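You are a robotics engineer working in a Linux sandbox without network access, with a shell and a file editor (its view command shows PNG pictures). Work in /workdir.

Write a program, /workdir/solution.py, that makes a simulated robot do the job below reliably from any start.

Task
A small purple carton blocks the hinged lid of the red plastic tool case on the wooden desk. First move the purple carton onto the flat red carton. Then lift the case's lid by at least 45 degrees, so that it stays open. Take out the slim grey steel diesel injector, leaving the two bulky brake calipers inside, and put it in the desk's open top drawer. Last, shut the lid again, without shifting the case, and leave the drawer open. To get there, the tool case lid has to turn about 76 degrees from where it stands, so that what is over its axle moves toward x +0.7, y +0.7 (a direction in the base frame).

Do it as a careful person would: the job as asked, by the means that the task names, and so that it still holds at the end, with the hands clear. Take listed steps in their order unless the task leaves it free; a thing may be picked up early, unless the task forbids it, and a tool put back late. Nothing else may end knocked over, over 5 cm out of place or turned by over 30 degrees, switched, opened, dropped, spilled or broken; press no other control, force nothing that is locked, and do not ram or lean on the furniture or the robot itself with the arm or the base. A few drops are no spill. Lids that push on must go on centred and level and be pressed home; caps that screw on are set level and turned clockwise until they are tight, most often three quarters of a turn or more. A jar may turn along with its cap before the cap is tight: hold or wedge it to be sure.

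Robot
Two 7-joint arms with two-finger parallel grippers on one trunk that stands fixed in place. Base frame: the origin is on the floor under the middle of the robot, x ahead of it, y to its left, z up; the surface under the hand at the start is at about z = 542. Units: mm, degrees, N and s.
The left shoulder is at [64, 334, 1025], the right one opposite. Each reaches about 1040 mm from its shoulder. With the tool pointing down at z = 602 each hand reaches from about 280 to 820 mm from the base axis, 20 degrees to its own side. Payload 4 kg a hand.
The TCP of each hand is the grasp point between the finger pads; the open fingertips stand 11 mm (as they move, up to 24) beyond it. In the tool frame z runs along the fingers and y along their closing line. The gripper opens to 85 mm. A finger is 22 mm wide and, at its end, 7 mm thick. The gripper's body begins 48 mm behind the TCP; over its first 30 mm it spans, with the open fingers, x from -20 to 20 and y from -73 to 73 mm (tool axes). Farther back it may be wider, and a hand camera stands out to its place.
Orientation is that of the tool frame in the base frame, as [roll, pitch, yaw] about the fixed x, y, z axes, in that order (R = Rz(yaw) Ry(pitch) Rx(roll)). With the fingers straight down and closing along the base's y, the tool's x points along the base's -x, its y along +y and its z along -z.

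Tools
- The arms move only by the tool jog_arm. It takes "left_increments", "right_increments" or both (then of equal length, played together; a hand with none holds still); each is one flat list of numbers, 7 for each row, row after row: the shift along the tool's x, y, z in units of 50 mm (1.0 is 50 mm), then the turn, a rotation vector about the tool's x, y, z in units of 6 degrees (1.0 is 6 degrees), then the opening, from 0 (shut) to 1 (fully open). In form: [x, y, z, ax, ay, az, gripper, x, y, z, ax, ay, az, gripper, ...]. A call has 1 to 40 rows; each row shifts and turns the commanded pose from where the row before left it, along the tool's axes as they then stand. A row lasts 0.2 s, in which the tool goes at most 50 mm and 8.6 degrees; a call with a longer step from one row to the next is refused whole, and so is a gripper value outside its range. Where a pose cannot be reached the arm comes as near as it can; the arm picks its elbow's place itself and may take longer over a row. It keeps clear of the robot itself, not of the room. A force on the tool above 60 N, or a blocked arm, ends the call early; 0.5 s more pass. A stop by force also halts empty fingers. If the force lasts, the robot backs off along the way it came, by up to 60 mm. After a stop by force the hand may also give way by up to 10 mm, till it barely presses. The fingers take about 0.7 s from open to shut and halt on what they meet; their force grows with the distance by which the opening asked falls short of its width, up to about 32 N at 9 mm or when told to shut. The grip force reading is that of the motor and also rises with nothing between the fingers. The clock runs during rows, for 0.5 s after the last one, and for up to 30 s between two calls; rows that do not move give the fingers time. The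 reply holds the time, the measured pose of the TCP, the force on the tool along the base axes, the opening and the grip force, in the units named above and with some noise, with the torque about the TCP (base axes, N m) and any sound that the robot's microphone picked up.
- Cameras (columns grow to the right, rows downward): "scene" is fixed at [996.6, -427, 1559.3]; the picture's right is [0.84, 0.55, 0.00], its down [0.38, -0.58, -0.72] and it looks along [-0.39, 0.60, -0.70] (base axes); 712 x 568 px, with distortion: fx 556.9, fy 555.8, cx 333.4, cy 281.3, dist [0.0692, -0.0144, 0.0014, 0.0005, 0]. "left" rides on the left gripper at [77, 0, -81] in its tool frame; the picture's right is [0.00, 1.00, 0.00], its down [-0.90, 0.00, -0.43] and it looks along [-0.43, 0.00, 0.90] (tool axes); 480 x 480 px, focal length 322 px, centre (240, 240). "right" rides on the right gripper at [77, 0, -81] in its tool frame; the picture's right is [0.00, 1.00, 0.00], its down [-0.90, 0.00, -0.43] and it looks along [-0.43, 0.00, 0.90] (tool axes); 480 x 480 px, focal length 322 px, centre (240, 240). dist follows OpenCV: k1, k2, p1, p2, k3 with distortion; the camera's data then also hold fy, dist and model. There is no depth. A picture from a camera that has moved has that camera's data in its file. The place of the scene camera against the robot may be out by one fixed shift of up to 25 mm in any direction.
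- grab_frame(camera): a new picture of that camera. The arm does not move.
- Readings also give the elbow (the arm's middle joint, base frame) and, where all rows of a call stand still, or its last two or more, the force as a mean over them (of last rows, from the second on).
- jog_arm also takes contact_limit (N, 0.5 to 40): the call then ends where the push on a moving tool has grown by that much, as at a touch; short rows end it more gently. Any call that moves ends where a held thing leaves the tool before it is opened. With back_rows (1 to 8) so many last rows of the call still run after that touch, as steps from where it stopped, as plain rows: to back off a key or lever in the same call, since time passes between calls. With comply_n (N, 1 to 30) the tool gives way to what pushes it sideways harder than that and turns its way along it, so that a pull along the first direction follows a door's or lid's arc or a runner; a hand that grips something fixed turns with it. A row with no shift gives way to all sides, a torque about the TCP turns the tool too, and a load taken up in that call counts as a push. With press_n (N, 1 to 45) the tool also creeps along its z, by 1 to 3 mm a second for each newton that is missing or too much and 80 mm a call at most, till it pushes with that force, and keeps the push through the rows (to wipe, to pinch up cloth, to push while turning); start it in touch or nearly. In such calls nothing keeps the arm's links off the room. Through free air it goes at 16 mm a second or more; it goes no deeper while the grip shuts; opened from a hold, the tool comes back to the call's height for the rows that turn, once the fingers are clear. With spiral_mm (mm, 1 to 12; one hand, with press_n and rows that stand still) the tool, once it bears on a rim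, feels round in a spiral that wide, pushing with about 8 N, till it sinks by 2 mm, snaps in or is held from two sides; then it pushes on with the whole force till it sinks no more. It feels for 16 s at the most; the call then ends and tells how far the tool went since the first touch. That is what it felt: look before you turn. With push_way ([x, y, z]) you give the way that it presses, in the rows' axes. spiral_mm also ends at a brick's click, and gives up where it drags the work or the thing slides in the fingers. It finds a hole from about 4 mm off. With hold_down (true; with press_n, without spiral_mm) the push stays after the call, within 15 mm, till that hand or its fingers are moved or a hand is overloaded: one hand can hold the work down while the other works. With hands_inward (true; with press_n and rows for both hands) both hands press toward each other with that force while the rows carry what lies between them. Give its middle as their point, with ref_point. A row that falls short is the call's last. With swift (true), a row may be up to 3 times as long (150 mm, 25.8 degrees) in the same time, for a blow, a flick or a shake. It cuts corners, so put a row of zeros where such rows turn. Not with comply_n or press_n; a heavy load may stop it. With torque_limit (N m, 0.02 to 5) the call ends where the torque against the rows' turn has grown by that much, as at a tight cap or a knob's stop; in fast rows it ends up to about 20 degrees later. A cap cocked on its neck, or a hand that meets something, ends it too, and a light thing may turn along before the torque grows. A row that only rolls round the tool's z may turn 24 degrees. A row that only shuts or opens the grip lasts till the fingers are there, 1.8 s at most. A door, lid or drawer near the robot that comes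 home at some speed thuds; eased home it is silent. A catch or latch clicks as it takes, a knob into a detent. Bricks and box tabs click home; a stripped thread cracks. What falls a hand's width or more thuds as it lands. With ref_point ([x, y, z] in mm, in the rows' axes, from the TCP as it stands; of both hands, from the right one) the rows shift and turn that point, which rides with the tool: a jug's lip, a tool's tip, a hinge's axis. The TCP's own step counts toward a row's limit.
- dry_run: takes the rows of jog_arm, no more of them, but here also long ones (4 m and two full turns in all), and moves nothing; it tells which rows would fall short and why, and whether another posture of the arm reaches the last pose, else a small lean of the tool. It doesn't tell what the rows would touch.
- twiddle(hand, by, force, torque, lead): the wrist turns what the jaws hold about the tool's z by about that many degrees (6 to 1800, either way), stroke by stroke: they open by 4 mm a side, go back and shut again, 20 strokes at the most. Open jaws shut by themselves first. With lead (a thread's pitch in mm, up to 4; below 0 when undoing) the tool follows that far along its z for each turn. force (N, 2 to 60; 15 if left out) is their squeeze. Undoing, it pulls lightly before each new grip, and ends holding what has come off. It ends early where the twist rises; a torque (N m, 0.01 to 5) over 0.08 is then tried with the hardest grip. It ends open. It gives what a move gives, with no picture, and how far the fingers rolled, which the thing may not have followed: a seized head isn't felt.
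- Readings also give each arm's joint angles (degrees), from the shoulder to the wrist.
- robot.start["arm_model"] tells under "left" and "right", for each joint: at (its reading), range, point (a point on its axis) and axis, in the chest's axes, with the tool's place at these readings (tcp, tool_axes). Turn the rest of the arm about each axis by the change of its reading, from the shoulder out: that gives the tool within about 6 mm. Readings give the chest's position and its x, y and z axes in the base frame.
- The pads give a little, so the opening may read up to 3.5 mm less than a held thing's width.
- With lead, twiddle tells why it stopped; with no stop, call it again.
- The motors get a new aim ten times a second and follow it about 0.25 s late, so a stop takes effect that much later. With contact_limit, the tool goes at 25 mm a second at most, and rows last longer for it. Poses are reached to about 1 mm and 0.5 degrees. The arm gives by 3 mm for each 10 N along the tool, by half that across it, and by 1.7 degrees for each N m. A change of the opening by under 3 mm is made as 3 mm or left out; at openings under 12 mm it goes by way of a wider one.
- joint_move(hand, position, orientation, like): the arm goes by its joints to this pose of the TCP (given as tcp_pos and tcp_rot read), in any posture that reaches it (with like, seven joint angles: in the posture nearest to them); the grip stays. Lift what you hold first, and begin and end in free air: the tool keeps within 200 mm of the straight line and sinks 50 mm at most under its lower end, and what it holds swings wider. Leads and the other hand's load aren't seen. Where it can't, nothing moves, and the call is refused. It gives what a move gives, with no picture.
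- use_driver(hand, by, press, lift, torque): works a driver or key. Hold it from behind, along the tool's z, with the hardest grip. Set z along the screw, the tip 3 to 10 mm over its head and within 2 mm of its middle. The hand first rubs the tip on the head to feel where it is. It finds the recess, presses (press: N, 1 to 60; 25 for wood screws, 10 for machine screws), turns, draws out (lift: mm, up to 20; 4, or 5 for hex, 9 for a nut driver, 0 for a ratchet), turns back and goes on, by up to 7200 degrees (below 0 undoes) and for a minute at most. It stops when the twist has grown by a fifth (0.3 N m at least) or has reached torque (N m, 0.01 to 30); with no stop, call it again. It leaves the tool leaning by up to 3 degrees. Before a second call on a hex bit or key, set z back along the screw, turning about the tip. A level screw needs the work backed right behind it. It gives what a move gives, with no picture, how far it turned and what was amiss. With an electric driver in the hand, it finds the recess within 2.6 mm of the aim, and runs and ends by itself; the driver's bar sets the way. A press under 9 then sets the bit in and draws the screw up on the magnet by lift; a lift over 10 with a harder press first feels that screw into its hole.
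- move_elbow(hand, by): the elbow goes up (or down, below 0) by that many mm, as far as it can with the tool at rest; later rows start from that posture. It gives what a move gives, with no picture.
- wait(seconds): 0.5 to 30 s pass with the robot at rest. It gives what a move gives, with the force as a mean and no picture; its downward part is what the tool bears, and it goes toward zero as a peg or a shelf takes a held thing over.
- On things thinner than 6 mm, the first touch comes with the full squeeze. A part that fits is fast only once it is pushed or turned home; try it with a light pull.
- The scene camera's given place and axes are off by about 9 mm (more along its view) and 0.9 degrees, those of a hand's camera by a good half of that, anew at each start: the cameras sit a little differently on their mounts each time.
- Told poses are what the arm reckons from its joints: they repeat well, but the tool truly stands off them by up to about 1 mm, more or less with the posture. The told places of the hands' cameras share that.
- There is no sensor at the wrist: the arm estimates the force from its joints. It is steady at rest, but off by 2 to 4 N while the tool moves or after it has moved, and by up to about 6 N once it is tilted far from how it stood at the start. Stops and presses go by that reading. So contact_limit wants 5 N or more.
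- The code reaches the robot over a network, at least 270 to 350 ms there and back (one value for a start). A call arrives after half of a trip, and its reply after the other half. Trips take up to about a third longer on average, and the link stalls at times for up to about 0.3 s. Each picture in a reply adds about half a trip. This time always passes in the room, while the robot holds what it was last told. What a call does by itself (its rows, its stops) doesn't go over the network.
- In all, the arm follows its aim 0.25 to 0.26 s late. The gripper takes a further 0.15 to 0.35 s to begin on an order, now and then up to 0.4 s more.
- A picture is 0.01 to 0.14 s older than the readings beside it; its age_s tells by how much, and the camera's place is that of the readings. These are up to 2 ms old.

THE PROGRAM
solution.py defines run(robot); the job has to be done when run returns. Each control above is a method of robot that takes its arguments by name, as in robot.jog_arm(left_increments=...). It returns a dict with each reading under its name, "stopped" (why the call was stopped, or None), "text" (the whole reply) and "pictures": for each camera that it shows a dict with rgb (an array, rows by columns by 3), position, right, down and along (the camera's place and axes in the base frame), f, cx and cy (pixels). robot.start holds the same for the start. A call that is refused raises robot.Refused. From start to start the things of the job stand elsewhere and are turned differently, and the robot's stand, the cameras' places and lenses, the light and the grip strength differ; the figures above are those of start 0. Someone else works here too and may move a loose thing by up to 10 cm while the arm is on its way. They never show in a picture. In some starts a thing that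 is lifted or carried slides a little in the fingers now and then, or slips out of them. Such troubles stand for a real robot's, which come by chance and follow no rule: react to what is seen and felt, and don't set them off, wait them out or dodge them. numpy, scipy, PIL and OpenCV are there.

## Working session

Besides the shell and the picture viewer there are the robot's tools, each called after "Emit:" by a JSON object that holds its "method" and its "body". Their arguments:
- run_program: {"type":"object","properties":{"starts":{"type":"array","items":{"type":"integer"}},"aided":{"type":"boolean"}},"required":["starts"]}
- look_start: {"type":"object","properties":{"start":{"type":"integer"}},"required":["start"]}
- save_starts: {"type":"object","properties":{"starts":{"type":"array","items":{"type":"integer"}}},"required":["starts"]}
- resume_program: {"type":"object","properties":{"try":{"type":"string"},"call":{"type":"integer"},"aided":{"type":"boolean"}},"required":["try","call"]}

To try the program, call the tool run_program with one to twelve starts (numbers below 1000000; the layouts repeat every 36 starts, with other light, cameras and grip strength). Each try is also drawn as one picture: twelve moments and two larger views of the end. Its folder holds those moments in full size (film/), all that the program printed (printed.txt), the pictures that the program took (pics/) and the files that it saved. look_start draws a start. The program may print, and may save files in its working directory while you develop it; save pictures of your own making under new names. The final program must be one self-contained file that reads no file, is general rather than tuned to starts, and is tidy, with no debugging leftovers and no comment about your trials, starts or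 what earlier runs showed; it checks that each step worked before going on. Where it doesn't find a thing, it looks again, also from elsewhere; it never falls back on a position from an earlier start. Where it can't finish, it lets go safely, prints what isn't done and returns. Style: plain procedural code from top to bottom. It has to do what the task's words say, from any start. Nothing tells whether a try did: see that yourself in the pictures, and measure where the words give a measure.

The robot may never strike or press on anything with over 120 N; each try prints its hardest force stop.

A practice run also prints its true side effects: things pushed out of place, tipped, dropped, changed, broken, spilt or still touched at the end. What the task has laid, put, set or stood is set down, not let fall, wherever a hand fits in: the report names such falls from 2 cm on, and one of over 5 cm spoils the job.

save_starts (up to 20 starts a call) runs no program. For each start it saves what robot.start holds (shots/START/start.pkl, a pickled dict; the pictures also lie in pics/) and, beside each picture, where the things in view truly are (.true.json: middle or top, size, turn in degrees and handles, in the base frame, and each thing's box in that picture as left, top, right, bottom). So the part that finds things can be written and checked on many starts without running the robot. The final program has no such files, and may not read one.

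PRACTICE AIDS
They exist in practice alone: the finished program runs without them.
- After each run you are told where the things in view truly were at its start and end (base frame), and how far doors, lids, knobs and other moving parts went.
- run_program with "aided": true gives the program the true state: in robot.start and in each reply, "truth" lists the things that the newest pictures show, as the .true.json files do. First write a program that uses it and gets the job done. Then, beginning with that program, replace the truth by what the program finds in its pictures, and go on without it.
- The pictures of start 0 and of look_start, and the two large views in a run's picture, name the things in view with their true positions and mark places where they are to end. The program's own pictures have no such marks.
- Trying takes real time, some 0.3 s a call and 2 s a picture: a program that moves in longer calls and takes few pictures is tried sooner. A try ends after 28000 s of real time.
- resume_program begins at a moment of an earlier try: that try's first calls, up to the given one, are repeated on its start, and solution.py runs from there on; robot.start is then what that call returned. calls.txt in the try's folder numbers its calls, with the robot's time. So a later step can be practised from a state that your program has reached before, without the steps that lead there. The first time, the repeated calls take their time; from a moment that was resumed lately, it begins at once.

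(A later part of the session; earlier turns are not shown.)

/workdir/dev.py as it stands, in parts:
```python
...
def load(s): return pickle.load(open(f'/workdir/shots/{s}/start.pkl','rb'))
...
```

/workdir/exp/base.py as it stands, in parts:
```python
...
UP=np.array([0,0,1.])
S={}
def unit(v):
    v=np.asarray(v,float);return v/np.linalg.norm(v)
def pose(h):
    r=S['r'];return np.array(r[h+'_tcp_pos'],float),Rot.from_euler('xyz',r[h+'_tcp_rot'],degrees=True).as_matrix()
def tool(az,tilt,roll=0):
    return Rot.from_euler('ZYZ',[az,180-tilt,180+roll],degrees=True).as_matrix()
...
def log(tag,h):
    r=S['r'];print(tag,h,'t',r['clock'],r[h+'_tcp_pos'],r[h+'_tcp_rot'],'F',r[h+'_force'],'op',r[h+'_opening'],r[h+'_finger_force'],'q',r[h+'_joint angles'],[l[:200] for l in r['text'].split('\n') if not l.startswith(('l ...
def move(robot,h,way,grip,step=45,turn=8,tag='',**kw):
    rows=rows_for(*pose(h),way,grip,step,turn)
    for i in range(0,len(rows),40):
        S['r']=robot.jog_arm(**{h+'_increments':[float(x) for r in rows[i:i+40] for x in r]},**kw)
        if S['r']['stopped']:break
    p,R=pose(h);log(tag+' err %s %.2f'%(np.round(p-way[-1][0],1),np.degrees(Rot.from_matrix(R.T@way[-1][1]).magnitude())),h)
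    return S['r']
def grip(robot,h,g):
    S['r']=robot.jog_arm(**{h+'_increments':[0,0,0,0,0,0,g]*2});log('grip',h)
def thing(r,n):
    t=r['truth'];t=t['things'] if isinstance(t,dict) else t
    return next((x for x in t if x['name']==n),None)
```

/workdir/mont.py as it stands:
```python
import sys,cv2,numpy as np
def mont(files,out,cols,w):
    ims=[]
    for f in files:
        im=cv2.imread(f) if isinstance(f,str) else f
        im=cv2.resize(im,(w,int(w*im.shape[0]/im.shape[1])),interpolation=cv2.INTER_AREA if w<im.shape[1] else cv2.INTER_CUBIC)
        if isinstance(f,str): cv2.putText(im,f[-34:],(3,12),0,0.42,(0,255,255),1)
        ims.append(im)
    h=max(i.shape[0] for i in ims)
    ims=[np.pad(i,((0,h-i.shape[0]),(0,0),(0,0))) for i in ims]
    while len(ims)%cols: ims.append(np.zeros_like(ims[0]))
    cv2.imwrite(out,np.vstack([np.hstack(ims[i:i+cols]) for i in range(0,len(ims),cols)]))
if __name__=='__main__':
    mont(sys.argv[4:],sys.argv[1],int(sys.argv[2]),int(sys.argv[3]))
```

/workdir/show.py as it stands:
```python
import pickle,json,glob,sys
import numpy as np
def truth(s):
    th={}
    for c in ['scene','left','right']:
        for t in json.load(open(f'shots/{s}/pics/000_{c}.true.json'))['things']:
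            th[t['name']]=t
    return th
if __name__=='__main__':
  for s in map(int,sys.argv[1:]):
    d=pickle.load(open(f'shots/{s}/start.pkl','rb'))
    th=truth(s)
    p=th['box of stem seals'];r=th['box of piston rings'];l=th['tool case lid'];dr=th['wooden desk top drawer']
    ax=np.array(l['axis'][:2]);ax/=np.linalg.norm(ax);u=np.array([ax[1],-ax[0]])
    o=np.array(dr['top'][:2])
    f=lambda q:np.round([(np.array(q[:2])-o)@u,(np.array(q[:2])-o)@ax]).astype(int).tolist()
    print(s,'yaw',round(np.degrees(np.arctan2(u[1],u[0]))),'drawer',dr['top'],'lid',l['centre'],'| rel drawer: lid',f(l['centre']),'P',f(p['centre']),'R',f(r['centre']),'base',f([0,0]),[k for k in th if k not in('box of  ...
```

View /tmp/m1.png

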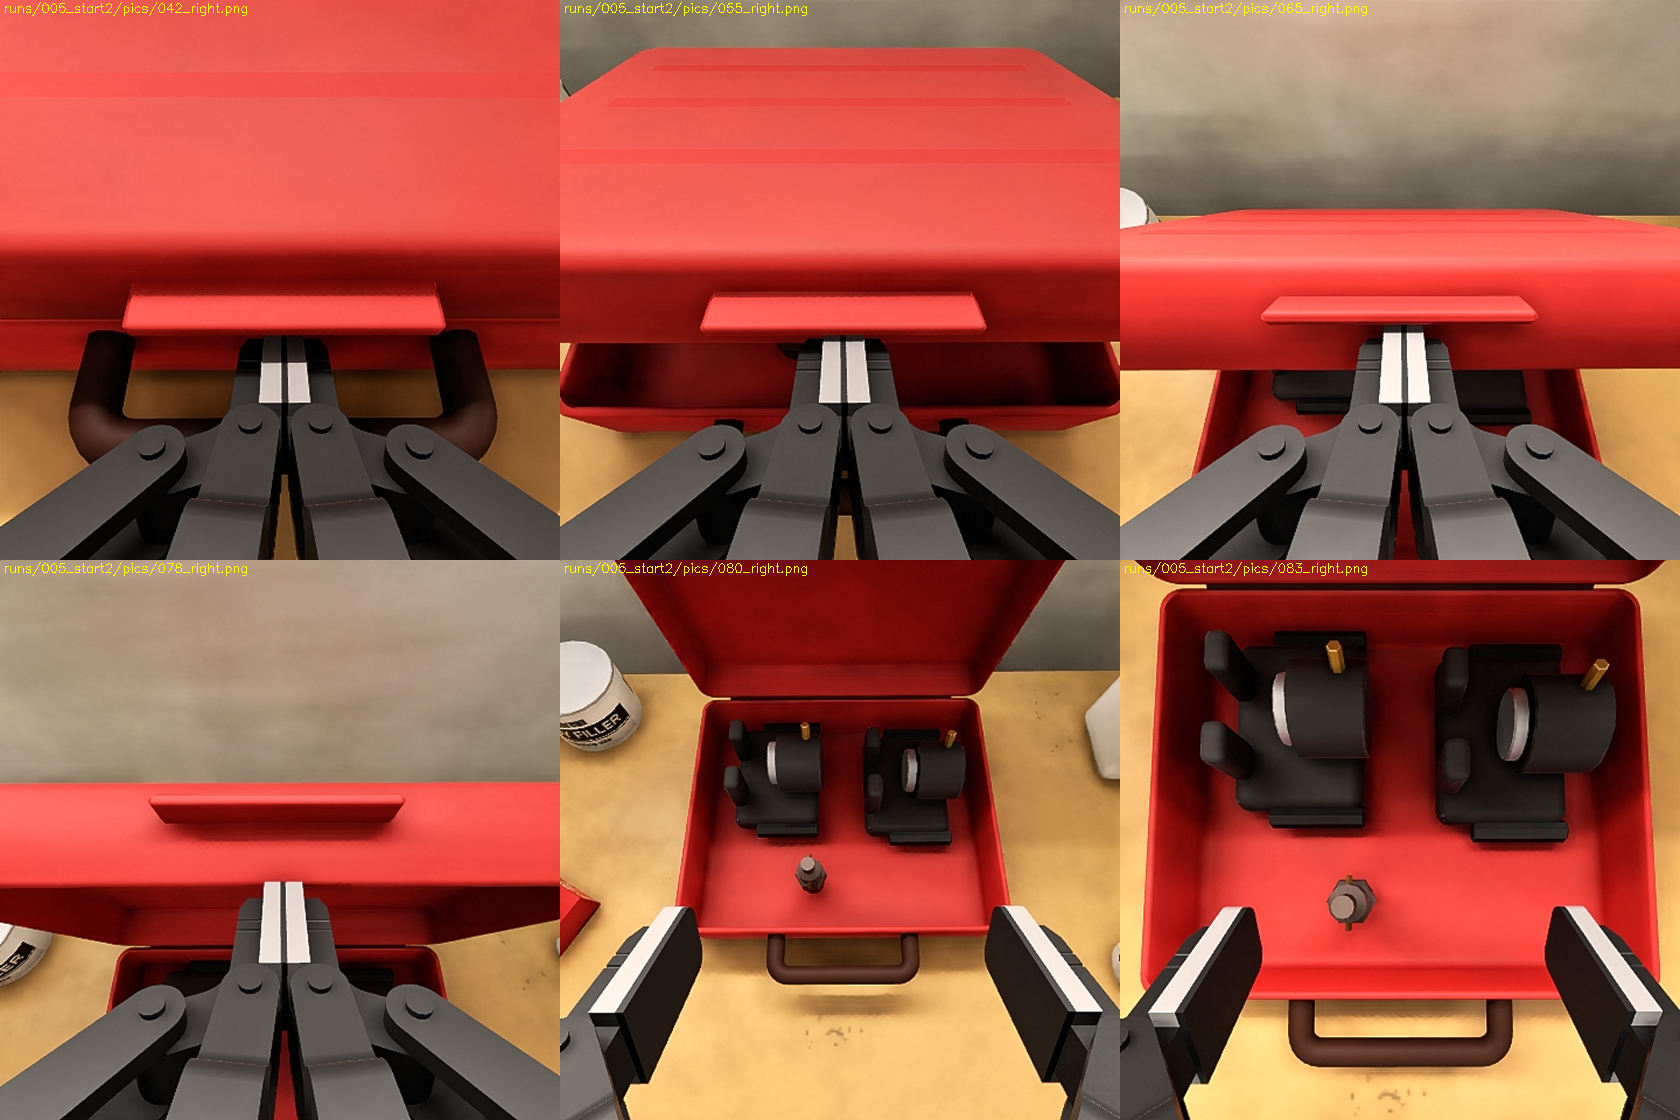

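```bash
cd /workdir; cat > /tmp/k.py <<'E'
import sys,re;sys.path.insert(0,'/workdir')
from dev import *
from scipy.spatial.transform import Rotation as Rot
np.set_printoptions(precision=1,suppress=True,linewidth=150)
def fk(m,q):
    R=np.eye(3);t=np.array([0,0,1024.8]);P=[];A=[]
    for p,a,d in zip(np.array(m['point']),np.array(m['axis']),np.radians(q-np.array(m['at']))):
        P.append(R@p+t);A.append(R@a);r=Rot.from_rotvec(a*d).as_matrix();t=t+R@(p-r@p);R=R@r
    return R@m['tcp']+t,R@np.array(m['tool_axes']).T,np.array(P),np.array(A)
for s in (2,0):
  for h in ('right','left'):
    m=load(s)['arm_model'][h];p,R,P,A=fk(m,np.zeros(7));print(h,p,R.round(2).tolist(),P.round(1).tolist(),A.round(1).tolist())
m=load(2)['arm_model']['right']
for run in ('003','004'):
    L=[l for l in open(f'runs/{run}_start2/printed.txt') if ' q [' in l and not l.startswith('grip')]
    Q=[np.array(load(2)['right_joint angles'])]+[np.array(eval(re.search(r' q (\[.*?\])',l).group(1))) for l in L]
    for l,q0,q1 in zip(L,Q,Q[1:]):
        pm=np.array(eval(re.search(r' t [\d.]+ (\[.*?\])',l).group(1)))
        p0,R0,_,_=fk(m,q0);p1,R1,_,_=fk(m,q1);q=q0.copy();rv=Rot.from_matrix(R0.T@R1).as_rotvec()
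        if np.linalg.norm(p1-p0)<40:continue
        for s in np.linspace(0,1,60):
          for it in range(2):
            p,R,P,A=fk(m,q);J=np.vstack([np.cross(A,p-P).T/1000,A.T*.3])
            e=np.r_[(p0+s*(p1-p0)-p)/1000,.3*Rot.from_matrix(R0@Rot.from_rotvec(rv*s).as_matrix()@R.T).as_rotvec()]
            q=q+np.degrees(J.T@np.linalg.solve(J@J.T+1e-4*np.eye(6),e))
        print(l[:8],p1-pm,q1,q-q1)
E
python3 /tmp/k.py
```

```text
right [  60.2 -328.6 2069.5] [[-1.0, 0.0, 0.0], [-0.0, -1.0, 0.0], [0.0, 0.0, 1.0]] [[60.0, -330.0, 896.4], [60.0, -335.3, 1024.8], [60.0, -341.8, 1235.2], [60.0, -335.4, 1445.5], [60.0, -329.0, 1654.0], [60.0, -328.8, 1760.0], [60.1, -328.7, 1927.4]] [[0.0, 0.0, 1.0], [-0.0, 1.0, 0.0], [-0.0, -0.0, -1.0], [-0.0, 1.0, 0.0], [-0.0, 0.0, -1.0], [-0.0, 1.0, -0.0], [-0.0, -0.0, -1.0]]
left [  60.1  328.6 2069.4] [[-1.0, 0.0, 0.0], [-0.0, -1.0, -0.0], [0.0, -0.0, 1.0]] [[60.0, 330.0, 896.4], [60.0, 335.4, 1024.8], [60.0, 341.7, 1235.2], [60.1, 335.4, 1445.6], [60.1, 329.0, 1653.9], [60.1, 328.9, 1759.9], [60.0, 328.6, 1927.4]] [[0.0, 0.0, -1.0], [-0.0, 1.0, 0.0], [0.0, 0.0, 1.0], [-0.0, 1.0, 0.0], [0.0, -0.0, 1.0], [-0.0, 1.0, 0.0], [0.0, -0.0, 1.0]]
right [  60.  -328.8 2069.4] [[-1.0, 0.0, 0.0], [-0.0, -1.0, -0.0], [0.0, -0.0, 1.0]] [[60.0, -330.0, 896.4], [60.0, -335.4, 1024.8], [60.0, -341.8, 1235.2], [60.0, -335.4, 1445.5], [59.9, -329.0, 1654.0], [60.0, -328.8, 1759.9], [60.0, -328.7, 1927.4]] [[0.0, 0.0, 1.0], [-0.0, 1.0, 0.0], [0.0, -0.0, -1.0], [-0.0, 1.0, 0.0], [0.0, 0.0, -1.0], [-0.0, 1.0, 0.0], [-0.0, 0.0, -1.0]]
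left [  59.9  328.6 2069.5] [[-1.0, -0.0, -0.0], [0.0, -1.0, -0.0], [-0.0, -0.0, 1.0]] [[60.0, 330.0, 896.4], [60.1, 335.4, 1024.8], [60.0, 341.8, 1235.2], [59.9, 335.4, 1445.6], [59.9, 329.0, 1654.1], [59.9, 328.8, 1760.0], [59.9, 328.6, 1927.5]] [[0.0, 0.0, -1.0], [-0.0, 1.0, 0.0], [-0.0, -0.0, 1.0], [0.0, 1.0, 0.0], [0.0, -0.0, 1.0], [0.0, 1.0, -0.0], [-0.0, -0.0, 1.0]]
look err [0.4 0.5 0.1] [-18.1  26.   14.2  68.6 -20.   65.3  34.7] [ 0.3  0.   0.5  0.  -0.3  0.1  0.2]
pre err  [ 0.2  0.5 -0.3] [-20.5  66.2  38.1   2.1 -37.7  98.5  -2.2] [  0.1  -1.1 -16.8   3.   16.9  -2.1   0.4]
down err [ 0.   0.7 -0.3] [-20.   71.6  49.2   1.9 -48.1  95.   -5.1] [  0.   -0.3 -10.7   1.   10.7  -0.7   0.3]
over err [0.1 0.3 0.2] [ 28.4  43.2  29.   74.2 -15.2  58.9 -31.1] [ 12.5   7.6  28.6   0.6 -24.3   7.6  16. ]
low err  [-0.9  0.1 -0.7] [ 20.6  47.6  13.9  79.1  -5.1  47.1 -38.4] [  6.7   1.4  12.5   0.3 -12.8   1.4   9.2]
away err [0.1 0.2 0.1] [ 20.8  38.3  15.3  67.2  -3.4  67.8 -38.6] [ 0.1  0.   0.1  0.  -0.1  0.   0.1]
front er [ 0.3 -0.3  0.2] [-23.2  25.6   7.9 135.9  19.1 -32.8 -11.9] [ 8.7  0.6 11.3  0.3  7.  -2.  -8.6]
front2 e [-0.8 -0.3 -0.5] [-18.4  44.4   9.  129.7  11.  -44.3  -9.5] [ 0.1  0.   0.1  0.   0.1 -0.  -0.1]
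arc 20 e [-0.3  0.6 -0. ] [-17.4  29.6   7.6 124.9  12.3 -25.1 -11.3] [ 0.1  0.   0.1  0.   0.1 -0.  -0.1]
arc 30 e [ 0.4  0.  -0.2] [-18.9  25.1   4.2 118.3  14.3 -13.5 -13.4] [ 0.1 -0.   0.1  0.   0.1 -0.  -0.2]
arc 40 e [-0.1  0.4 -0.2] [-19.1  23.6   2.  111.1  14.5  -5.  -14.2] [ 0.  -0.   0.   0.   0.2 -0.  -0.2]
arc 50 e [-0.4  0.4 -0.9] [-17.9  24.    1.1 102.2  13.7   3.9 -14.7] [-0.   0.  -0.  -0.   0.2  0.  -0.2]
arc 60 e [-0.3  0.4  0.1] [-17.9  26.6  -1.   92.1  12.6  11.5 -13.7] [-0.2  0.  -0.2 -0.   0.6  0.  -0.5]
arc 70 e [ 0.1 -0.2  0.3] [-15.8  30.8  -0.3  81.   12.2  18.5 -14.4] [-0.1  0.  -0.1 -0.   0.1  0.  -0.1]
arc 80 e [ 0.1  0.8 -0.7] [-15.1  36.5  -1.2  68.5  10.9  25.7 -13.2] [-0.1  0.  -0.3 -0.   0.4  0.  -0.3]
look in  [-0.1  0.4 -0.4] [-70.6  27.5 -52.2 104.5   3.1  16.6  27.3] [ 0.6 -0.4  1.   0.  -2.4 -0.   2.1]
look in  [-0.  -0.4  0.1] [-41.2  40.8 -27.4  84.6  11.7  30.3  15.5] [-0.3  0.1 -0.5 -0.   0.7  0.1 -0.6]
look err [ 0.5  0.5 -0.1] [-18.1  26.2  14.2  68.4 -20.1  65.5  34.5] [ 0.3  0.   0.5  0.  -0.3  0.1  0.2]
pre err  [-0.2  0.6  0. ] [-10.3  50.9  25.2  48.5 -19.2  53.5  -0.9] [ 0.3  0.1  0.9  0.  -0.9  0.1  0.4]
down err [0.2 0.1 0.7] [ -9.5  56.4  24.1  58.2 -22.7  39.4   1.8] [ 0.1  0.   0.3  0.  -0.3  0.   0.2]
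over err [-0.1 -0.2 -0.5] [ 22.8  35.8   2.8  92.5  36.5  37.7 -77.4] [ 26.3   6.4  43.9   1.2 -50.8  -4.8  41.2]
low err  [-0.1 -0.2  0.4] [ 18.4  44.1  -4.4  95.9  55.3  32.2 -96.8] [  8.2  -0.2  13.    0.4 -14.   -5.7  10.4]
away err [ 0.1  0.5 -0.2] [ 11.   32.1 -16.1  86.6  42.9  51.2 -78. ] [ 0. -0.  0.  0. -0. -0.  0.]
front er [-0.1 -0.2 -0.5] [ -59.3   32.5  -40.   134.3  161.6   32.2 -146.2] [  9.2  -3.6  13.    0.3  11.7  -1.8 -14.5]
front2 e [-0.4 -0.4 -0.1] [ -53.3   53.8  -40.3  128.5  159.3   48.5 -137.3] [ 3.8 -2.5  5.9  0.1  3.6 -1.7 -6.7]
arc 20 e [ 0.  -0.3  0.2] [ -52.9   36.9  -41.2  123.2  145.4   29.8 -131.8] [-0.2  0.1 -0.3 -0.  -0.2  0.1  0.3]
arc 30 e [-0.1  0.2 -0.5] [ -47.7   30.1  -34.7  117.6  138.5   19.4 -129.2] [-0.9  0.4 -1.4 -0.  -1.3  0.5  1.7]
arc 40 e [ 0.1 -0.5  0.3] [ -32.2   24.6  -16.1  110.   119.7    7.5 -116.4] [ 0.6 -0.1  0.9  0.   1.3 -0.3 -1.5]
arc 50 e [-0.2  0.3  0.1] [  -2.8   24.7   22.6  102.5  113.5   -9.6 -118.8] [-1.8 -0.2 -2.6 -0.1  3.4  1.  -2.8]
arc 60 e [-0.2  0.2 -0.3] [   9.2   30.    40.2   92.7  121.9  -20.2 -133.7] [-0.2 -0.1 -0.4 -0.   0.4  0.2 -0.3]
arc 70 e [0.  0.6 0.2] [  10.7   35.4   45.4   82.5  124.3  -26.8 -141.6] [-0.3 -0.1 -0.6 -0.   0.6  0.3 -0.4]
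arc 80 e [0.2 0.1 1. ] [   9.8   42.1   49.    69.4  128.   -34.3 -151.7] [ 0.1  0.1  0.3  0.  -0.3 -0.1  0.1]
look in  [-0.4 -0.  -0.4] [-16.1  19.1  23.3 106.3 112.9 -34.9 -93.9] [ 3.2  0.4  4.3  0.1 -1.5 -1.4  1. ]
look in  [-0.1 -0.4 -0.5] [  -7.1   39.7   30.7   86.2  127.3  -41.6 -117.2] [-0.2 -0.1 -0.4 -0.   0.3  0.2 -0.2]
```

```bash
cd /workdir; tail -2 runs/005_start2/calls.txt; cat > exp/e3.py <<'E'
def run(robot):
    h='right';S['r']=robot.wait(seconds=0.5)
    L=thing(robot.grab_frame(camera='scene'),'tool case lid')
    v=unit(L['axis']);u=np.cross(v,UP);piv=np.array(L['pivot']);yaw=np.degrees(np.arctan2(u[1],u[0]))
    def lidpt(a,r,z):
        a=np.radians(a);return piv+(-u*np.cos(a)+UP*np.sin(a))*r+(u*np.sin(a)+UP*np.cos(a))*z
    def lid(c='right'):
        g=robot.grab_frame(camera=c);print('   lid',thing(g,'tool case lid')['now'],thing(g,'tool case lid')['pivot'])
    move(robot,h,[(np.array([560,-520,835.]),tool(0,70,90))],1,tag='side');lid()
    def cage(a,r,rel,hh=25):
        Q=tool(yaw,90-a+rel,90)
        return lidpt(a,r+15*abs(np.sin(np.radians(rel))),hh)-Q[:,2]*23.5,Q
    a=L['now'];g=16/85
    move(robot,h,[(np.array([600,-550,1100.]),cage(a,300,12)[1]),cage(a,300,12)],g,tag='over');lid()
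    move(robot,h,[cage(a,272,12)],g,tag='near');lid()
    move(robot,h,[cage(a,246,12)],g,tag='probe',step=1.5,contact_limit=7);lid()
    print('r',np.linalg.norm(pose(h)[0]+pose(h)[1][:,2]*23.5-lidpt(a,0,25))-15*np.sin(np.radians(12)))
    rel=lambda a:-12+24*a/80
    move(robot,h,[cage(a,254,12)],g,tag='back')
    a0=a
    for a in (88,84,76,68,64,60,56,52,48,40,20,10,3,0):
        move(robot,h,[cage(b,254,rel(b)) for b in np.linspace(a0,a,7)[1:]],g,tag='arc %d'%a);a0=a;lid()
    grip(robot,h,0);lid();grip(robot,h,g)
    p,R=pose(h)
    move(robot,h,[(p-R[:,2]*40,R)],g,tag='out');lid()
    move(robot,h,[(p-R[:,2]*40+UP*150,R)],g,tag='out')
    e=lambda R:[float(x) for x in Rot.from_matrix(R).as_euler('xyz',degrees=True)]
    for roll in (90,0):
        try:
            S['r']=robot.joint_move(hand=h,position=[580,-60,930],orientation=e(tool(30,85,roll)),like=[-30,30,0,120,0,-60,0]);log('jm',h);print(S['r']['text'][:300])
        except robot.Refused as x: print(x)
        robot.grab_frame(camera='left')
    grip(robot,h,1);robot.grab_frame(camera='left')
    print(' '*3000)
E
cat exp/base.py exp/e3.py > solution.py
```

```text
65 102.6 s jog_arm
66 103.0 s grab_frame
```

Emit:
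{"method": "resume_program", "body": {"try": "005_start2", "call": 66, "aided": true}}

```text
start 2: the program ran to its end; ended at 179 s after 52 calls; force stops 0; side effects: none; picture: runs/006_start2/film.png
truly, at the start (base frame, mm): box of stem seals middle [794.0, -617.0, 864.0], turned -30.0 degrees; box of piston rings middle [654.0, -229.0, 757.0], turned 61.0 degrees; tool case lid middle [760.0, -550.0, 830.0], turned to -0.0 degrees (shut 0.0, open 105.0); wooden desk top drawer top [458.0, -344.0, 542.0], turned -90.0 degrees; brake caliper middle [622.0, 69.0, 957.0], turned -90.0 degrees; can of copper grease middle [608.0, 218.0, 1249.0], turned -89.0 degrees; brake caliper middle [622.0, 220.0, 957.0], turned -89.0 degrees
truly, at the end (base frame, mm): box of stem seals middle [654.0, -230.0, 800.0], turned -30.0 degrees; box of piston rings middle [654.0, -229.0, 757.0], turned 61.0 degrees; tool case lid middle [896.0, -550.0, 929.0], turned to 80.4 degrees (shut 0.0, open 105.0); diesel injector middle [691.0, -520.0, 785.0], turned 0.0 degrees; wooden desk top drawer top [458.0, -344.0, 542.0], turned -90.0 degrees; brake caliper middle [622.0, 69.0, 957.0], turned -90.0 degrees; brake caliper middle [623.0, 68.0, 737.0], turned -87.0 degrees; brake caliper middle [622.0, 220.0, 957.0], turned -89.0 degrees; brake caliper middle [624.0, 218.0, 737.0], turned -91.0 degrees; can of copper grease middle [608.0, 218.0, 1249.0], turned -89.0 degrees; tin of body filler middle [909.0, -249.0, 775.0], turned -88.0 degrees; belt pulley middle [633.0, 72.0, 511.0], turned -92.0 degrees
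truly, parts that move: tool case lid turns from 0 (shut) to 105 (open) degrees: -0 at the start, -0 to 80.4 on the way, 80.4 at the end; wooden desk top drawer slides from 0 (shut) to 332 (open) mm: 260 at the start, 260 to 260 on the way, 260 at the end; second spray bottle trigger turns from 0 (shut) to 20 (open) degrees: -0 at the start, -0 to -0 on the way, -0 at the end; spray bottle trigger turns from 0 (shut) to 20 (open) degrees: -0 at the start, -0 to -0 on the way, -0 at the end
```

```bash
cd /workdir; cut -c1-700 runs/006_start2/printed.txt | sed 's/ right t / /;  s/\[886.0, -550.0, 799.0\]//' | cut -c1-230| awk '/^   lid/{printf "%s",$0;next}{printf "\n%s",$0}' | sed -n '1,9p;19,42p' | grep -v ^left; python3 mont.py /tmp/m1.png 3 480 $(ls runs/006_start2/pics/*right.png | sed -n '2p;4p;5p') $(ls runs/006_start2/pics/*left.png | tail -3)
```

```text
side err [-0.6 -0.9  0.9] 0.30 109.0 [559.4, -520.9, 835.9] [-110.2, 0.1, -90.2] F [2.2, 0.2, 0.1] op 85.2 0.1 q [-63.2, 63.2, -27.0, 134.9, 35.0, -64.8, -60.0] []   lid 80.4 
over err [-84.3   2.1  -9.4] 0.20 114.8 [767.1, -547.9, 1114.5] [-158.2, 0.0, -90.0] F [-0.6, 1.9, -0.3] op 16.3 0.2 q [-20.5, 59.2, -28.8, 1.2, 21.1, 99.1, -72.6] []   lid 80.4 
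near err [-86.1   3.   17.9] 0.64 116.6 [770.0, -547.0, 1114.2] [-157.8, -0.2, -89.9] F [0.2, 2.1, 0.1] op 16.3 0.1 q [-20.6, 58.8, -28.8, 2.3, 21.1, 98.0, -72.9] []   lid 80.4 
probe err [-78.6   4.8  33.4] 1.39 122.5 [781.9, -545.2, 1104.0] [-157.2, -0.7, -90.1] F [0.9, 3.2, 0.4] op 16.3 0.1 q [-19.7, 60.0, -20.8, 1.5, 13.8, 96.7, -73.0] []   lid 80.4 
r 300.64137767048805
back err [-74.8   4.7  24. ] 1.57 124.4 [784.3, -545.3, 1102.5] [-157.0, -0.7, -90.1] F [1.8, 1.8, -0.1] op 16.3 0.0 q [-19.6, 60.4, -20.8, 1.2, 13.8, 96.5, -73.0] []
arc 88 err [-109.2    4.6   20.6] 6.74 125.7 [786.2, -545.4, 1100.6] [-156.9, -0.7, -90.1] F [1.7, 0.8, -0.2] op 16.3 0.1 q [-19.5, 60.5, -20.7, 1.2, 13.8, 96.2, -73.0] []   lid 80.4 
arc 84 err [-88.2   5.2  19.8] 4.16 127.6 [788.0, -544.8, 1099.6] [-156.7, -0.7, -90.2] F [1.2, 1.3, 0.3] op 16.3 0.0 q [-19.5, 60.6, -20.7, 1.2, 13.8, 95.9, -73.1] []   lid 80.4 
arc 10 err [-0.1 -0.1  0. ] 0.22 153.1 [615.6, -550.1, 875.8] [-108.8, 0.0, -89.9] F [3.2, 2.1, 0.1] op 16.3 0.2 q [-72.4, 64.7, -46.4, 124.9, 27.0, -45.4, -51.7] []   lid 80.4 
arc 3 err [ 0.1 -0.3 -0.4] 0.28 155.6 [608.1, -550.3, 842.7] [-104.1, 0.2, -89.8] F [2.4, 2.5, -1.5] op 16.3 0.0 q [-74.1, 74.7, -44.0, 124.4, 35.5, -52.5, -48.4] []   lid 80.4 
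arc 0 err [-0.3 -0.2  0. ] 0.41 158.2 [605.6, -550.2, 828.9] [-102.3, -0.2, -90.2] F [2.8, 1.6, 2.3] op 16.3 0.0 q [-74.3, 78.5, -42.7, 123.9, 38.3, -55.6, -46.6] []   lid 80.4 
grip 160.4 [605.6, -549.8, 828.6] [-102.3, -0.2, -90.2] F [3.0, 1.7, 2.1] op 0.0 18.7 q [-74.2, 78.5, -42.7, 124.0, 38.3, -55.6, -46.6] []   lid 80.4 
grip 162.8 [605.6, -549.8, 828.7] [-102.3, -0.2, -90.2] F [3.0, 1.4, 2.1] op 16.0 0.1 q [-74.2, 78.5, -42.7, 124.0, 38.3, -55.6, -46.6] []
out err [-0.   0.5 -0.1] 0.14 163.9 [566.5, -549.1, 837.1] [-102.4, -0.2, -90.3] F [2.3, 2.5, 0.7] op 16.0 0.1 q [-78.9, 77.5, -41.4, 129.5, 41.1, -57.1, -45.4] []   lid 80.4 
out err [-0.9 -0.9  0.8] 0.52 166.1 [565.6, -550.5, 988.0] [-102.0, -0.5, -89.9] F [4.3, 1.8, 0.8] op 16.0 0.1 q [-85.3, 53.2, -55.4, 133.2, 32.6, -44.3, -59.6] []
jm 170.4 [580.3, -59.7, 929.8] [-95.0, 0.3, -60.0] F [3.5, 1.2, 1.2] op 16.0 0.0 q [-10.8, 72.1, -48.8, 135.8, 11.1, -90.5, -41.6] []
clock: 170.4
right_tc
jm 175.6 [580.3, -59.9, 930.3] [179.7, -85.2, 30.3] F [2.6, 0.9, -0.6] op 16.0 0.0 q [-0.2, 62.9, -32.6, 136.2, 9.9, -93.8, 31.0] []
clock: 175.6
```

View /tmp/m1.png

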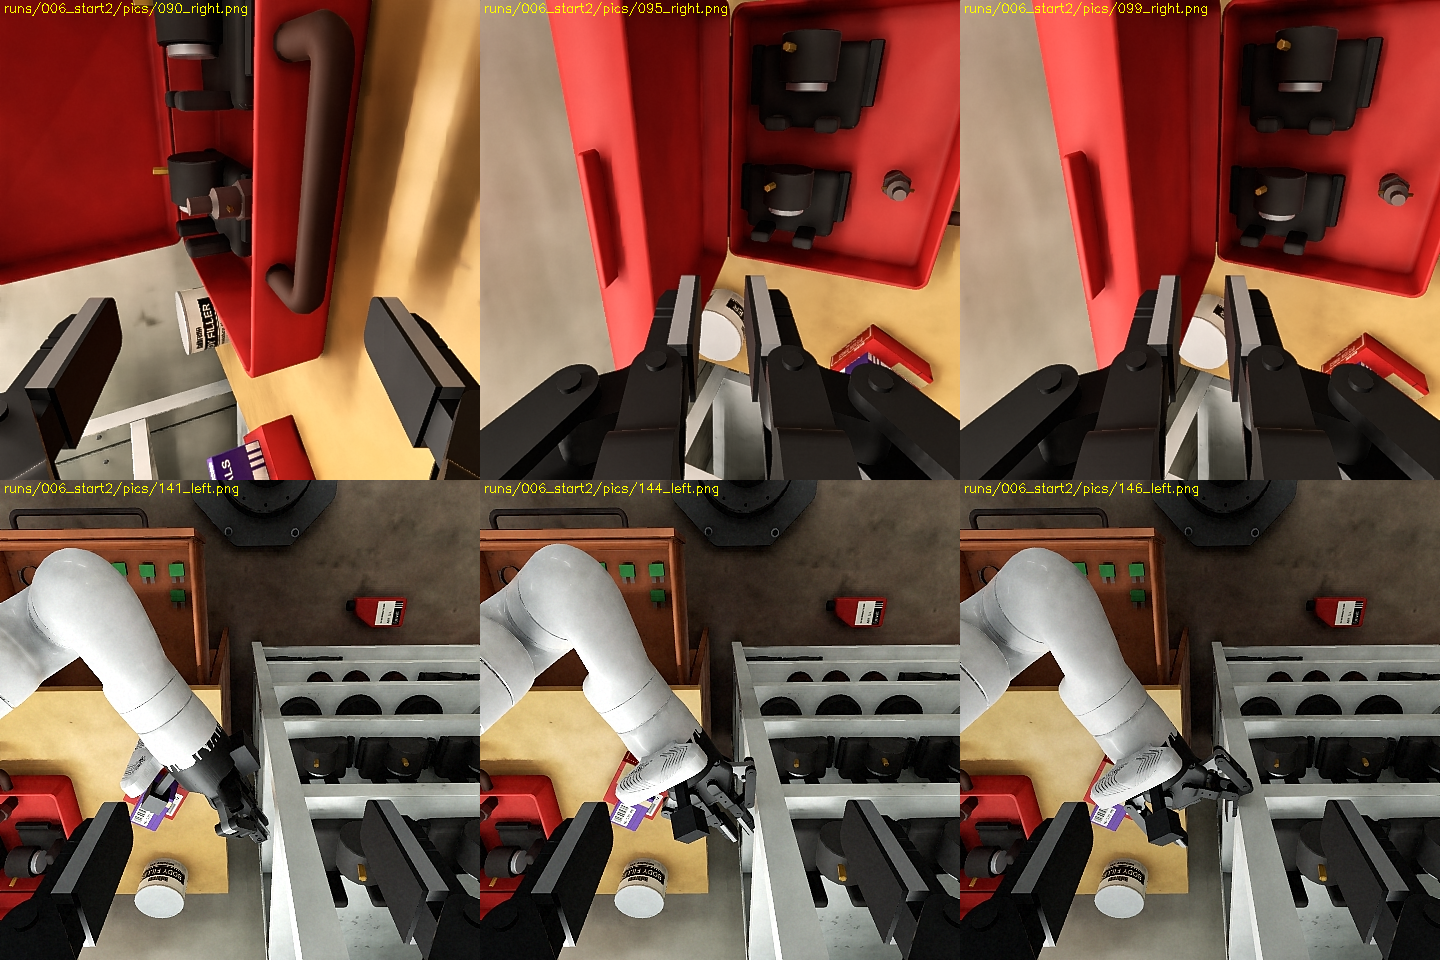

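```bash
cd /workdir; cat > exp/e4.py <<'E'
def run(robot):
    h='right';S['r']=robot.wait(seconds=0.5)
    L=thing(robot.grab_frame(camera='scene'),'tool case lid')
    v=unit(L['axis']);u=np.cross(v,UP);piv=np.array(L['pivot']);yaw=np.degrees(np.arctan2(u[1],u[0]))
    def lid(c='right'):
        g=robot.grab_frame(camera=c);print('   lid',thing(g,'tool case lid')['now'],thing(g,'tool case lid')['pivot']);return thing(g,'tool case lid')['now']
    Q=tool(yaw-15,68)
    pts=np.array([[x,y,24] for x in np.linspace(-11,11,23) for y in(-7,7)]+[[x,y,z] for x in(-11,11) for y in(-7,7) for z in range(-10,24)])@Q.T
    def hook(a,gap,dh=0):
        a=np.radians(a);er=-u*np.cos(a)+UP*np.sin(a);eh=u*np.sin(a)+UP*np.cos(a)
        r=pts@er;r0=251+min(gap,3)-r.min();hh=22-(pts@eh)[r+r0<=265].max()
        return piv+er*(251+gap-r.min())+eh*(hh+dh),Q
    a=L['now']
    move(robot,h,[(np.array([600,-550,1100.]),Q),hook(a,25,-2)],0,tag='over');lid()
    move(robot,h,[hook(a,10,-2)],0,tag='near');lid()
    move(robot,h,[hook(a,-8,-2)],0,tag='probe',step=1.5,contact_limit=7);lid()
    print('gap',np.linalg.norm(pose(h)[0]-hook(a,-8,-2)[0])-8)
    a0=a
    for a in (74,70,66,62,58,54):
        move(robot,h,[hook(b,-2.5) for b in np.linspace(a0,a,7)],0,tag='arc %d'%a);a0=a;lid()
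        move(robot,h,[hook(a,4),hook(a-3,4)],0,tag='free');a0=a=lid()
        move(robot,h,[hook(a,4,-1)],0,tag='re')
    for a in (40,20,10,3,-1):
        move(robot,h,[hook(b,3) for b in np.linspace(a0,a,7)[1:]],0,tag='arc %d'%a);a0=a;lid()
    p,R=pose(h)
    move(robot,h,[(p-R[:,2]*40,R)],0,tag='out');lid()
    print(' '*3000)
E
cat exp/base.py exp/e4.py > solution.py
```

```text
(no output)
```

Emit:
{"method": "resume_program", "body": {"try": "005_start2", "call": 66, "aided": true}}

```text
start 2: the program ran to its end; ended at 166 s after 50 calls; force stops 0; side effects: none; picture: runs/007_start2/film.png
truly, at the start (base frame, mm): box of stem seals middle [794.0, -617.0, 864.0], turned -30.0 degrees; box of piston rings middle [654.0, -229.0, 757.0], turned 61.0 degrees; tool case lid middle [760.0, -550.0, 830.0], turned to -0.0 degrees (shut 0.0, open 105.0); wooden desk top drawer top [458.0, -344.0, 542.0], turned -90.0 degrees; brake caliper middle [622.0, 69.0, 957.0], turned -90.0 degrees; can of copper grease middle [608.0, 218.0, 1249.0], turned -89.0 degrees; brake caliper middle [622.0, 220.0, 957.0], turned -89.0 degrees
truly, at the end (base frame, mm): box of stem seals middle [654.0, -230.0, 800.0], turned -30.0 degrees; box of piston rings middle [654.0, -229.0, 757.0], turned 61.0 degrees; tool case lid middle [774.0, -549.0, 835.0], turned to 2.2 degrees (shut 0.0, open 105.0); diesel injector middle [704.0, -519.0, 785.0], turned 0.0 degrees; wooden desk top drawer top [458.0, -344.0, 542.0], turned -90.0 degrees; tool case middle [750.0, -549.0, 770.0], turned -90.0 degrees; rusty caliper middle [814.0, -622.0, 782.0], turned 0.0 degrees; brake caliper middle [825.0, -482.0, 782.0], turned 0.0 degrees; spray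 bottle middle [580.0, -850.0, 875.0], turned 20.0 degrees; hose clip middle [412.0, -430.0, 547.0], turned -92.0 degrees; wooden desk top drawer middle [412.0, -344.0, 593.0], slid to 260.0 (shut 0.0, open 332.0); second spray bottle trigger middle [546.0, -863.0, 965.0], turned to -0.0 degrees (shut 0.0, open 20.0); hose clip middle [355.0, -487.0, 547.0], turned -90.0 degrees; hose clip middle [413.0, -375.0, 547.0], turned -89.0 degrees; hose clip middle [357.0, -433.0, 547.0], turned -88.0 degrees; brake caliper middle [622.0, 69.0, 957.0], turned -90.0 degrees
truly, parts that move: tool case lid turns from 0 (shut) to 105 (open) degrees: -0 at the start, -0 to 80.4 on the way, 2.2 at the end; second spray bottle trigger turns from 0 (shut) to 20 (open) degrees: -0 at the start, -0 to -0 on the way, -0 at the end; wooden desk top drawer slides from 0 (shut) to 332 (open) mm: 260 at the start, 260 to 260 on the way, 260 at the end
```

```bash
cd /workdir; cut -c1-700 runs/007_start2/printed.txt | sed 's/ right t [^F]*F/ F/; s/ q \[[^]]*\]//;  s/\[886.0, -550.0, 799.0\]//' | cut -c1-130| awk '/^   lid/{printf "%s",$0;next}{printf "\n%s",$0}' | grep -v ^re; python3 - <<'E'
import cv2,glob
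from mont import mont
f=sorted(glob.glob('runs/007_start2/pics/*right.png'))
mont([f[3],cv2.imread('runs/006_start2/pics/095_right.png')[250:410,160:320],cv2.imread('runs/006_start2/pics/090_right.png')[140:260,150:270]],'/tmp/m1.png',3,480)
E
```

```text
over err [-0.9 -0.5  0.8] 0.17 F [1.0, 0.8, 0.2] op 0.0 20.3 []   lid 80.4 
near err [-0.1 -0.2  0.6] 0.21 F [0.7, 1.5, 2.1] op 0.0 20.4 []   lid 80.4 
probe err [0.8 0.3 7.3] 0.48 F [1.1, 2.8, 2.0] op 0.0 20.3 ["stopped in row 13 (right hand): the force on the tool changed by as m   lid 80.4 
gap -0.6929250183118967
arc 74 err [-0.2 -0.2  1.4] 0.15 F [1.7, 1.2, 3.2] op 0.0 20.4 []   lid 73.8 
free err [-0.1  0.3 -1.9] 0.32 F [2.2, 3.4, 0.6] op 0.0 20.4 []   lid 74.1 
arc 70 err [-0.3  0.   1. ] 0.19 F [2.7, 2.3, 3.1] op 0.0 20.2 []   lid 69.4 
free err [ 0.4 -0.7 -1. ] 0.23 F [3.2, 1.8, 0.6] op 0.0 20.1 []   lid 69.5 
arc 66 err [ 0.1 -0.6  1.4] 0.32 F [2.6, 3.3, 2.2] op 0.0 19.4 []   lid 65.8 
free err [ 0.2 -0.7 -1.5] 0.23 F [1.7, 1.3, 1.4] op 0.0 20.1 []   lid 62.5 
arc 62 err [0.6 1.  1.4] 0.21 F [2.7, 1.5, 5.6] op 0.0 20.5 []   lid 61.9 
free err [ 0.1 -1.1 -1.2] 0.23 F [2.7, 2.0, 2.4] op 0.0 20.4 []   lid 58.3 
arc 58 err [-0.4 -0.4  0.7] 0.46 F [0.7, 1.0, 3.5] op 0.0 20.2 []   lid 57.8 
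free err [ 0.8  0.  -0.6] 0.21 F [1.5, 2.2, 0.7] op 0.0 20.0 []   lid 54.4 
arc 54 err [-0.8 -1.1  0.2] 0.11 F [0.2, 0.5, 2.7] op 0.0 20.1 []   lid 53.5 
free err [ 0.1  1.4 -0.3] 0.20 F [1.8, 4.1, 1.0] op 0.0 19.9 []   lid 50.0 
arc 40 err [-0.9 -0.5  3.3] 0.50 F [-0.8, 1.7, 4.2] op 0.0 20.5 []   lid 39.5 
arc 20 err [-6.5 -0.4  0.8] 0.52 F [-15.4, 3.0, 7.8] op 0.0 20.1 []   lid 18.4 [889.0, -550.0, 799.0]
arc 10 err [ 3.8  0.8 -2.8] 0.43 F [-4.6, 2.0, 2.4] op 0.0 19.9 []   lid 7.7 [900.0, -550.0, 799.0]
arc 3 err [ 3.7 -0.3  0.1] 0.19 F [2.5, 3.1, 0.7] op 0.0 19.9 []   lid 2.2 [900.0, -550.0, 799.0]
arc -1 err [-0.2  0.4  0.6] 0.26 F [3.2, 2.4, 2.9] op 0.0 20.5 []   lid 2.2 [900.0, -550.0, 799.0]
out err [-0.4  0.  -1.2] 0.11 F [2.7, 3.3, 1.9] op 0.0 19.9 []   lid 2.2 [900.0, -550.0, 799.0]
                                                                                                                                  
```

View /tmp/m1.png

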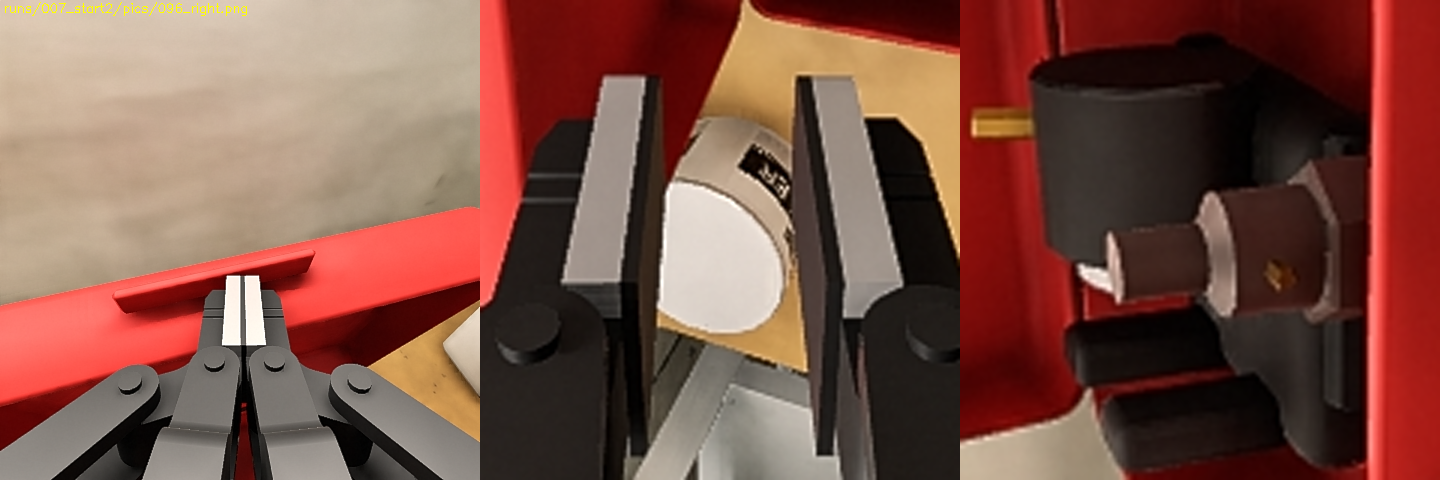

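```bash
cd /workdir; cat > exp/e5.py <<'E'
def run(robot):
    h='right';S['r']=robot.wait(seconds=0.5)
    L=thing(robot.grab_frame(camera='scene'),'tool case lid')
    v=unit(L['axis']);u=np.cross(v,UP);piv=np.array(L['pivot']);yaw=np.degrees(np.arctan2(u[1],u[0]))
    def lid(c='right'):
        g=robot.grab_frame(camera=c);print('   lid',thing(g,'tool case lid')['now'],thing(g,'tool case lid')['pivot']);return thing(g,'tool case lid')['now']
    def hook(a,gap,dh=0,t=62,lean=-20):
        Q=tool(yaw,t,-90)@Rot.from_euler('y',lean,degrees=True).as_matrix()
        a=np.radians(a);er=-u*np.cos(a)+UP*np.sin(a);eh=u*np.sin(a)+UP*np.cos(a)
        s=-np.sign(Q[2,1])
        pts=np.array([[x,s*42.5,11] for x in(-11,11)])@Q.T
        return piv+er*(251+gap)+eh*(22+dh)-pts[np.argmin(pts@er)],Q
    a=L['now'];g=1
    print(hook(a,0)[1])
    move(robot,h,[(np.array([600,-550,1130.]),hook(a,0)[1]),hook(a,35,-2)],g,tag='over');lid()
    for t in (45,55,70,80,62):
        move(robot,h,[hook(a,22,-2,t)],g,tag='near')
        move(robot,h,[hook(a,-4,-2,t)],g,tag='probe',step=1.5,contact_limit=6);a=lid()
        gap=np.linalg.norm(pose(h)[0]-hook(a,-20,-2,t)[0])-20;print('gap',t,gap)
    for b0,b1,g0,g1 in ((a,70,gap-2,gap-3),(70,60,gap-3,gap-4),(60,50,gap-4,7),(50,35,7,6),(35,20,6,5),(20,10,5,5),(10,3,5,5),(3,-1,5,5)):
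        move(robot,h,[hook(b,c) for b,c in zip(np.linspace(b0,b1,7),np.linspace(g0,g1,7))],g,tag='arc %d'%b1);lid()
    p,R=pose(h)
    move(robot,h,[(p-R[:,2]*40,R)],g,tag='out');lid()
    Q=tool(yaw,45,-90)
    move(robot,h,[(p-R[:,2]*40+UP*80,R),(piv-u*230+UP*120,Q)],0,tag='top')
    move(robot,h,[(piv-u*230+UP*85,Q)],0,tag='top')
    for f in (6,12,20):
        move(robot,h,[(piv-u*230+UP*50,Q)],0,tag='press',step=2,contact_limit=f);lid();print(pose(h)[0])
    move(robot,h,[(piv-u*230+UP*120,Q),(p-R[:,2]*40+UP*80,R)],1,tag='top')
    move(robot,h,[(p-R[:,2]*40,R)],g,tag='out')
    move(robot,h,[(p,R)],g,tag='in',step=10);lid()
    for a in (0.5,1,1.5,2,3,5):
        move(robot,h,[hook(a,5)],g,tag='arc %.1f'%a);lid()
    print(' '*3000)
E
cat exp/base.py exp/e5.py > solution.py
```

```text
(no output)
```

Emit:
{"method": "resume_program", "body": {"try": "005_start2", "call": 66, "aided": true}}

```text
start 2: the program ran to its end; ended at 201 s after 61 calls; force stops 0; side effects: tool case lid is still touched; picture: runs/008_start2/film.png
truly, at the start (base frame, mm): box of stem seals middle [794.0, -617.0, 864.0], turned -30.0 degrees; box of piston rings middle [654.0, -229.0, 757.0], turned 61.0 degrees; tool case lid middle [760.0, -550.0, 830.0], turned to -0.0 degrees (shut 0.0, open 105.0); wooden desk top drawer top [458.0, -344.0, 542.0], turned -90.0 degrees; brake caliper middle [622.0, 69.0, 957.0], turned -90.0 degrees; can of copper grease middle [608.0, 218.0, 1249.0], turned -89.0 degrees; brake caliper middle [622.0, 220.0, 957.0], turned -89.0 degrees
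truly, at the end (base frame, mm): box of stem seals middle [654.0, -230.0, 800.0], turned -30.0 degrees; box of piston rings middle [654.0, -229.0, 757.0], turned 61.0 degrees; tool case lid middle [763.0, -550.0, 842.0], turned to 5.4 degrees (shut 0.0, open 105.0); diesel injector middle [691.0, -520.0, 785.0], turned 0.0 degrees; wooden desk top drawer top [458.0, -344.0, 542.0], turned -90.0 degrees; tool case middle [737.0, -550.0, 770.0], turned -90.0 degrees; rusty caliper middle [801.0, -623.0, 782.0], turned 0.0 degrees; brake caliper middle [811.0, -483.0, 782.0], turned 0.0 degrees; spray bottle middle [580.0, -850.0, 875.0], turned 20.0 degrees; second spray bottle trigger middle [546.0, -863.0, 965.0], turned to -0.0 degrees (shut 0.0, open 20.0); brake caliper middle [622.0, 69.0, 957.0], turned -90.0 degrees; can of copper grease middle [608.0, 218.0, 1249.0], turned -89.0 degrees; tin of body filler middle [909.0, -249.0, 775.0], turned -88.0 degrees; hose clip middle [412.0, -430.0, 547.0], turned -92.0 degrees; wooden desk top drawer middle [412.0, -344.0, 593.0], slid to 260.0 (shut 0.0, open 332.0); spray bottle middle [550.0, -990.0, 875.0], turned 0.0 degrees
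truly, parts that move: tool case lid turns from 0 (shut) to 105 (open) degrees: -0 at the start, -0 to 83.8 on the way, 5.4 at the end; second spray bottle trigger turns from 0 (shut) to 20 (open) degrees: -0 at the start, -0 to -0 on the way, -0 at the end; wooden desk top drawer slides from 0 (shut) to 332 (open) mm: 260 at the start, 260 to 260 on the way, 260 at the end
```

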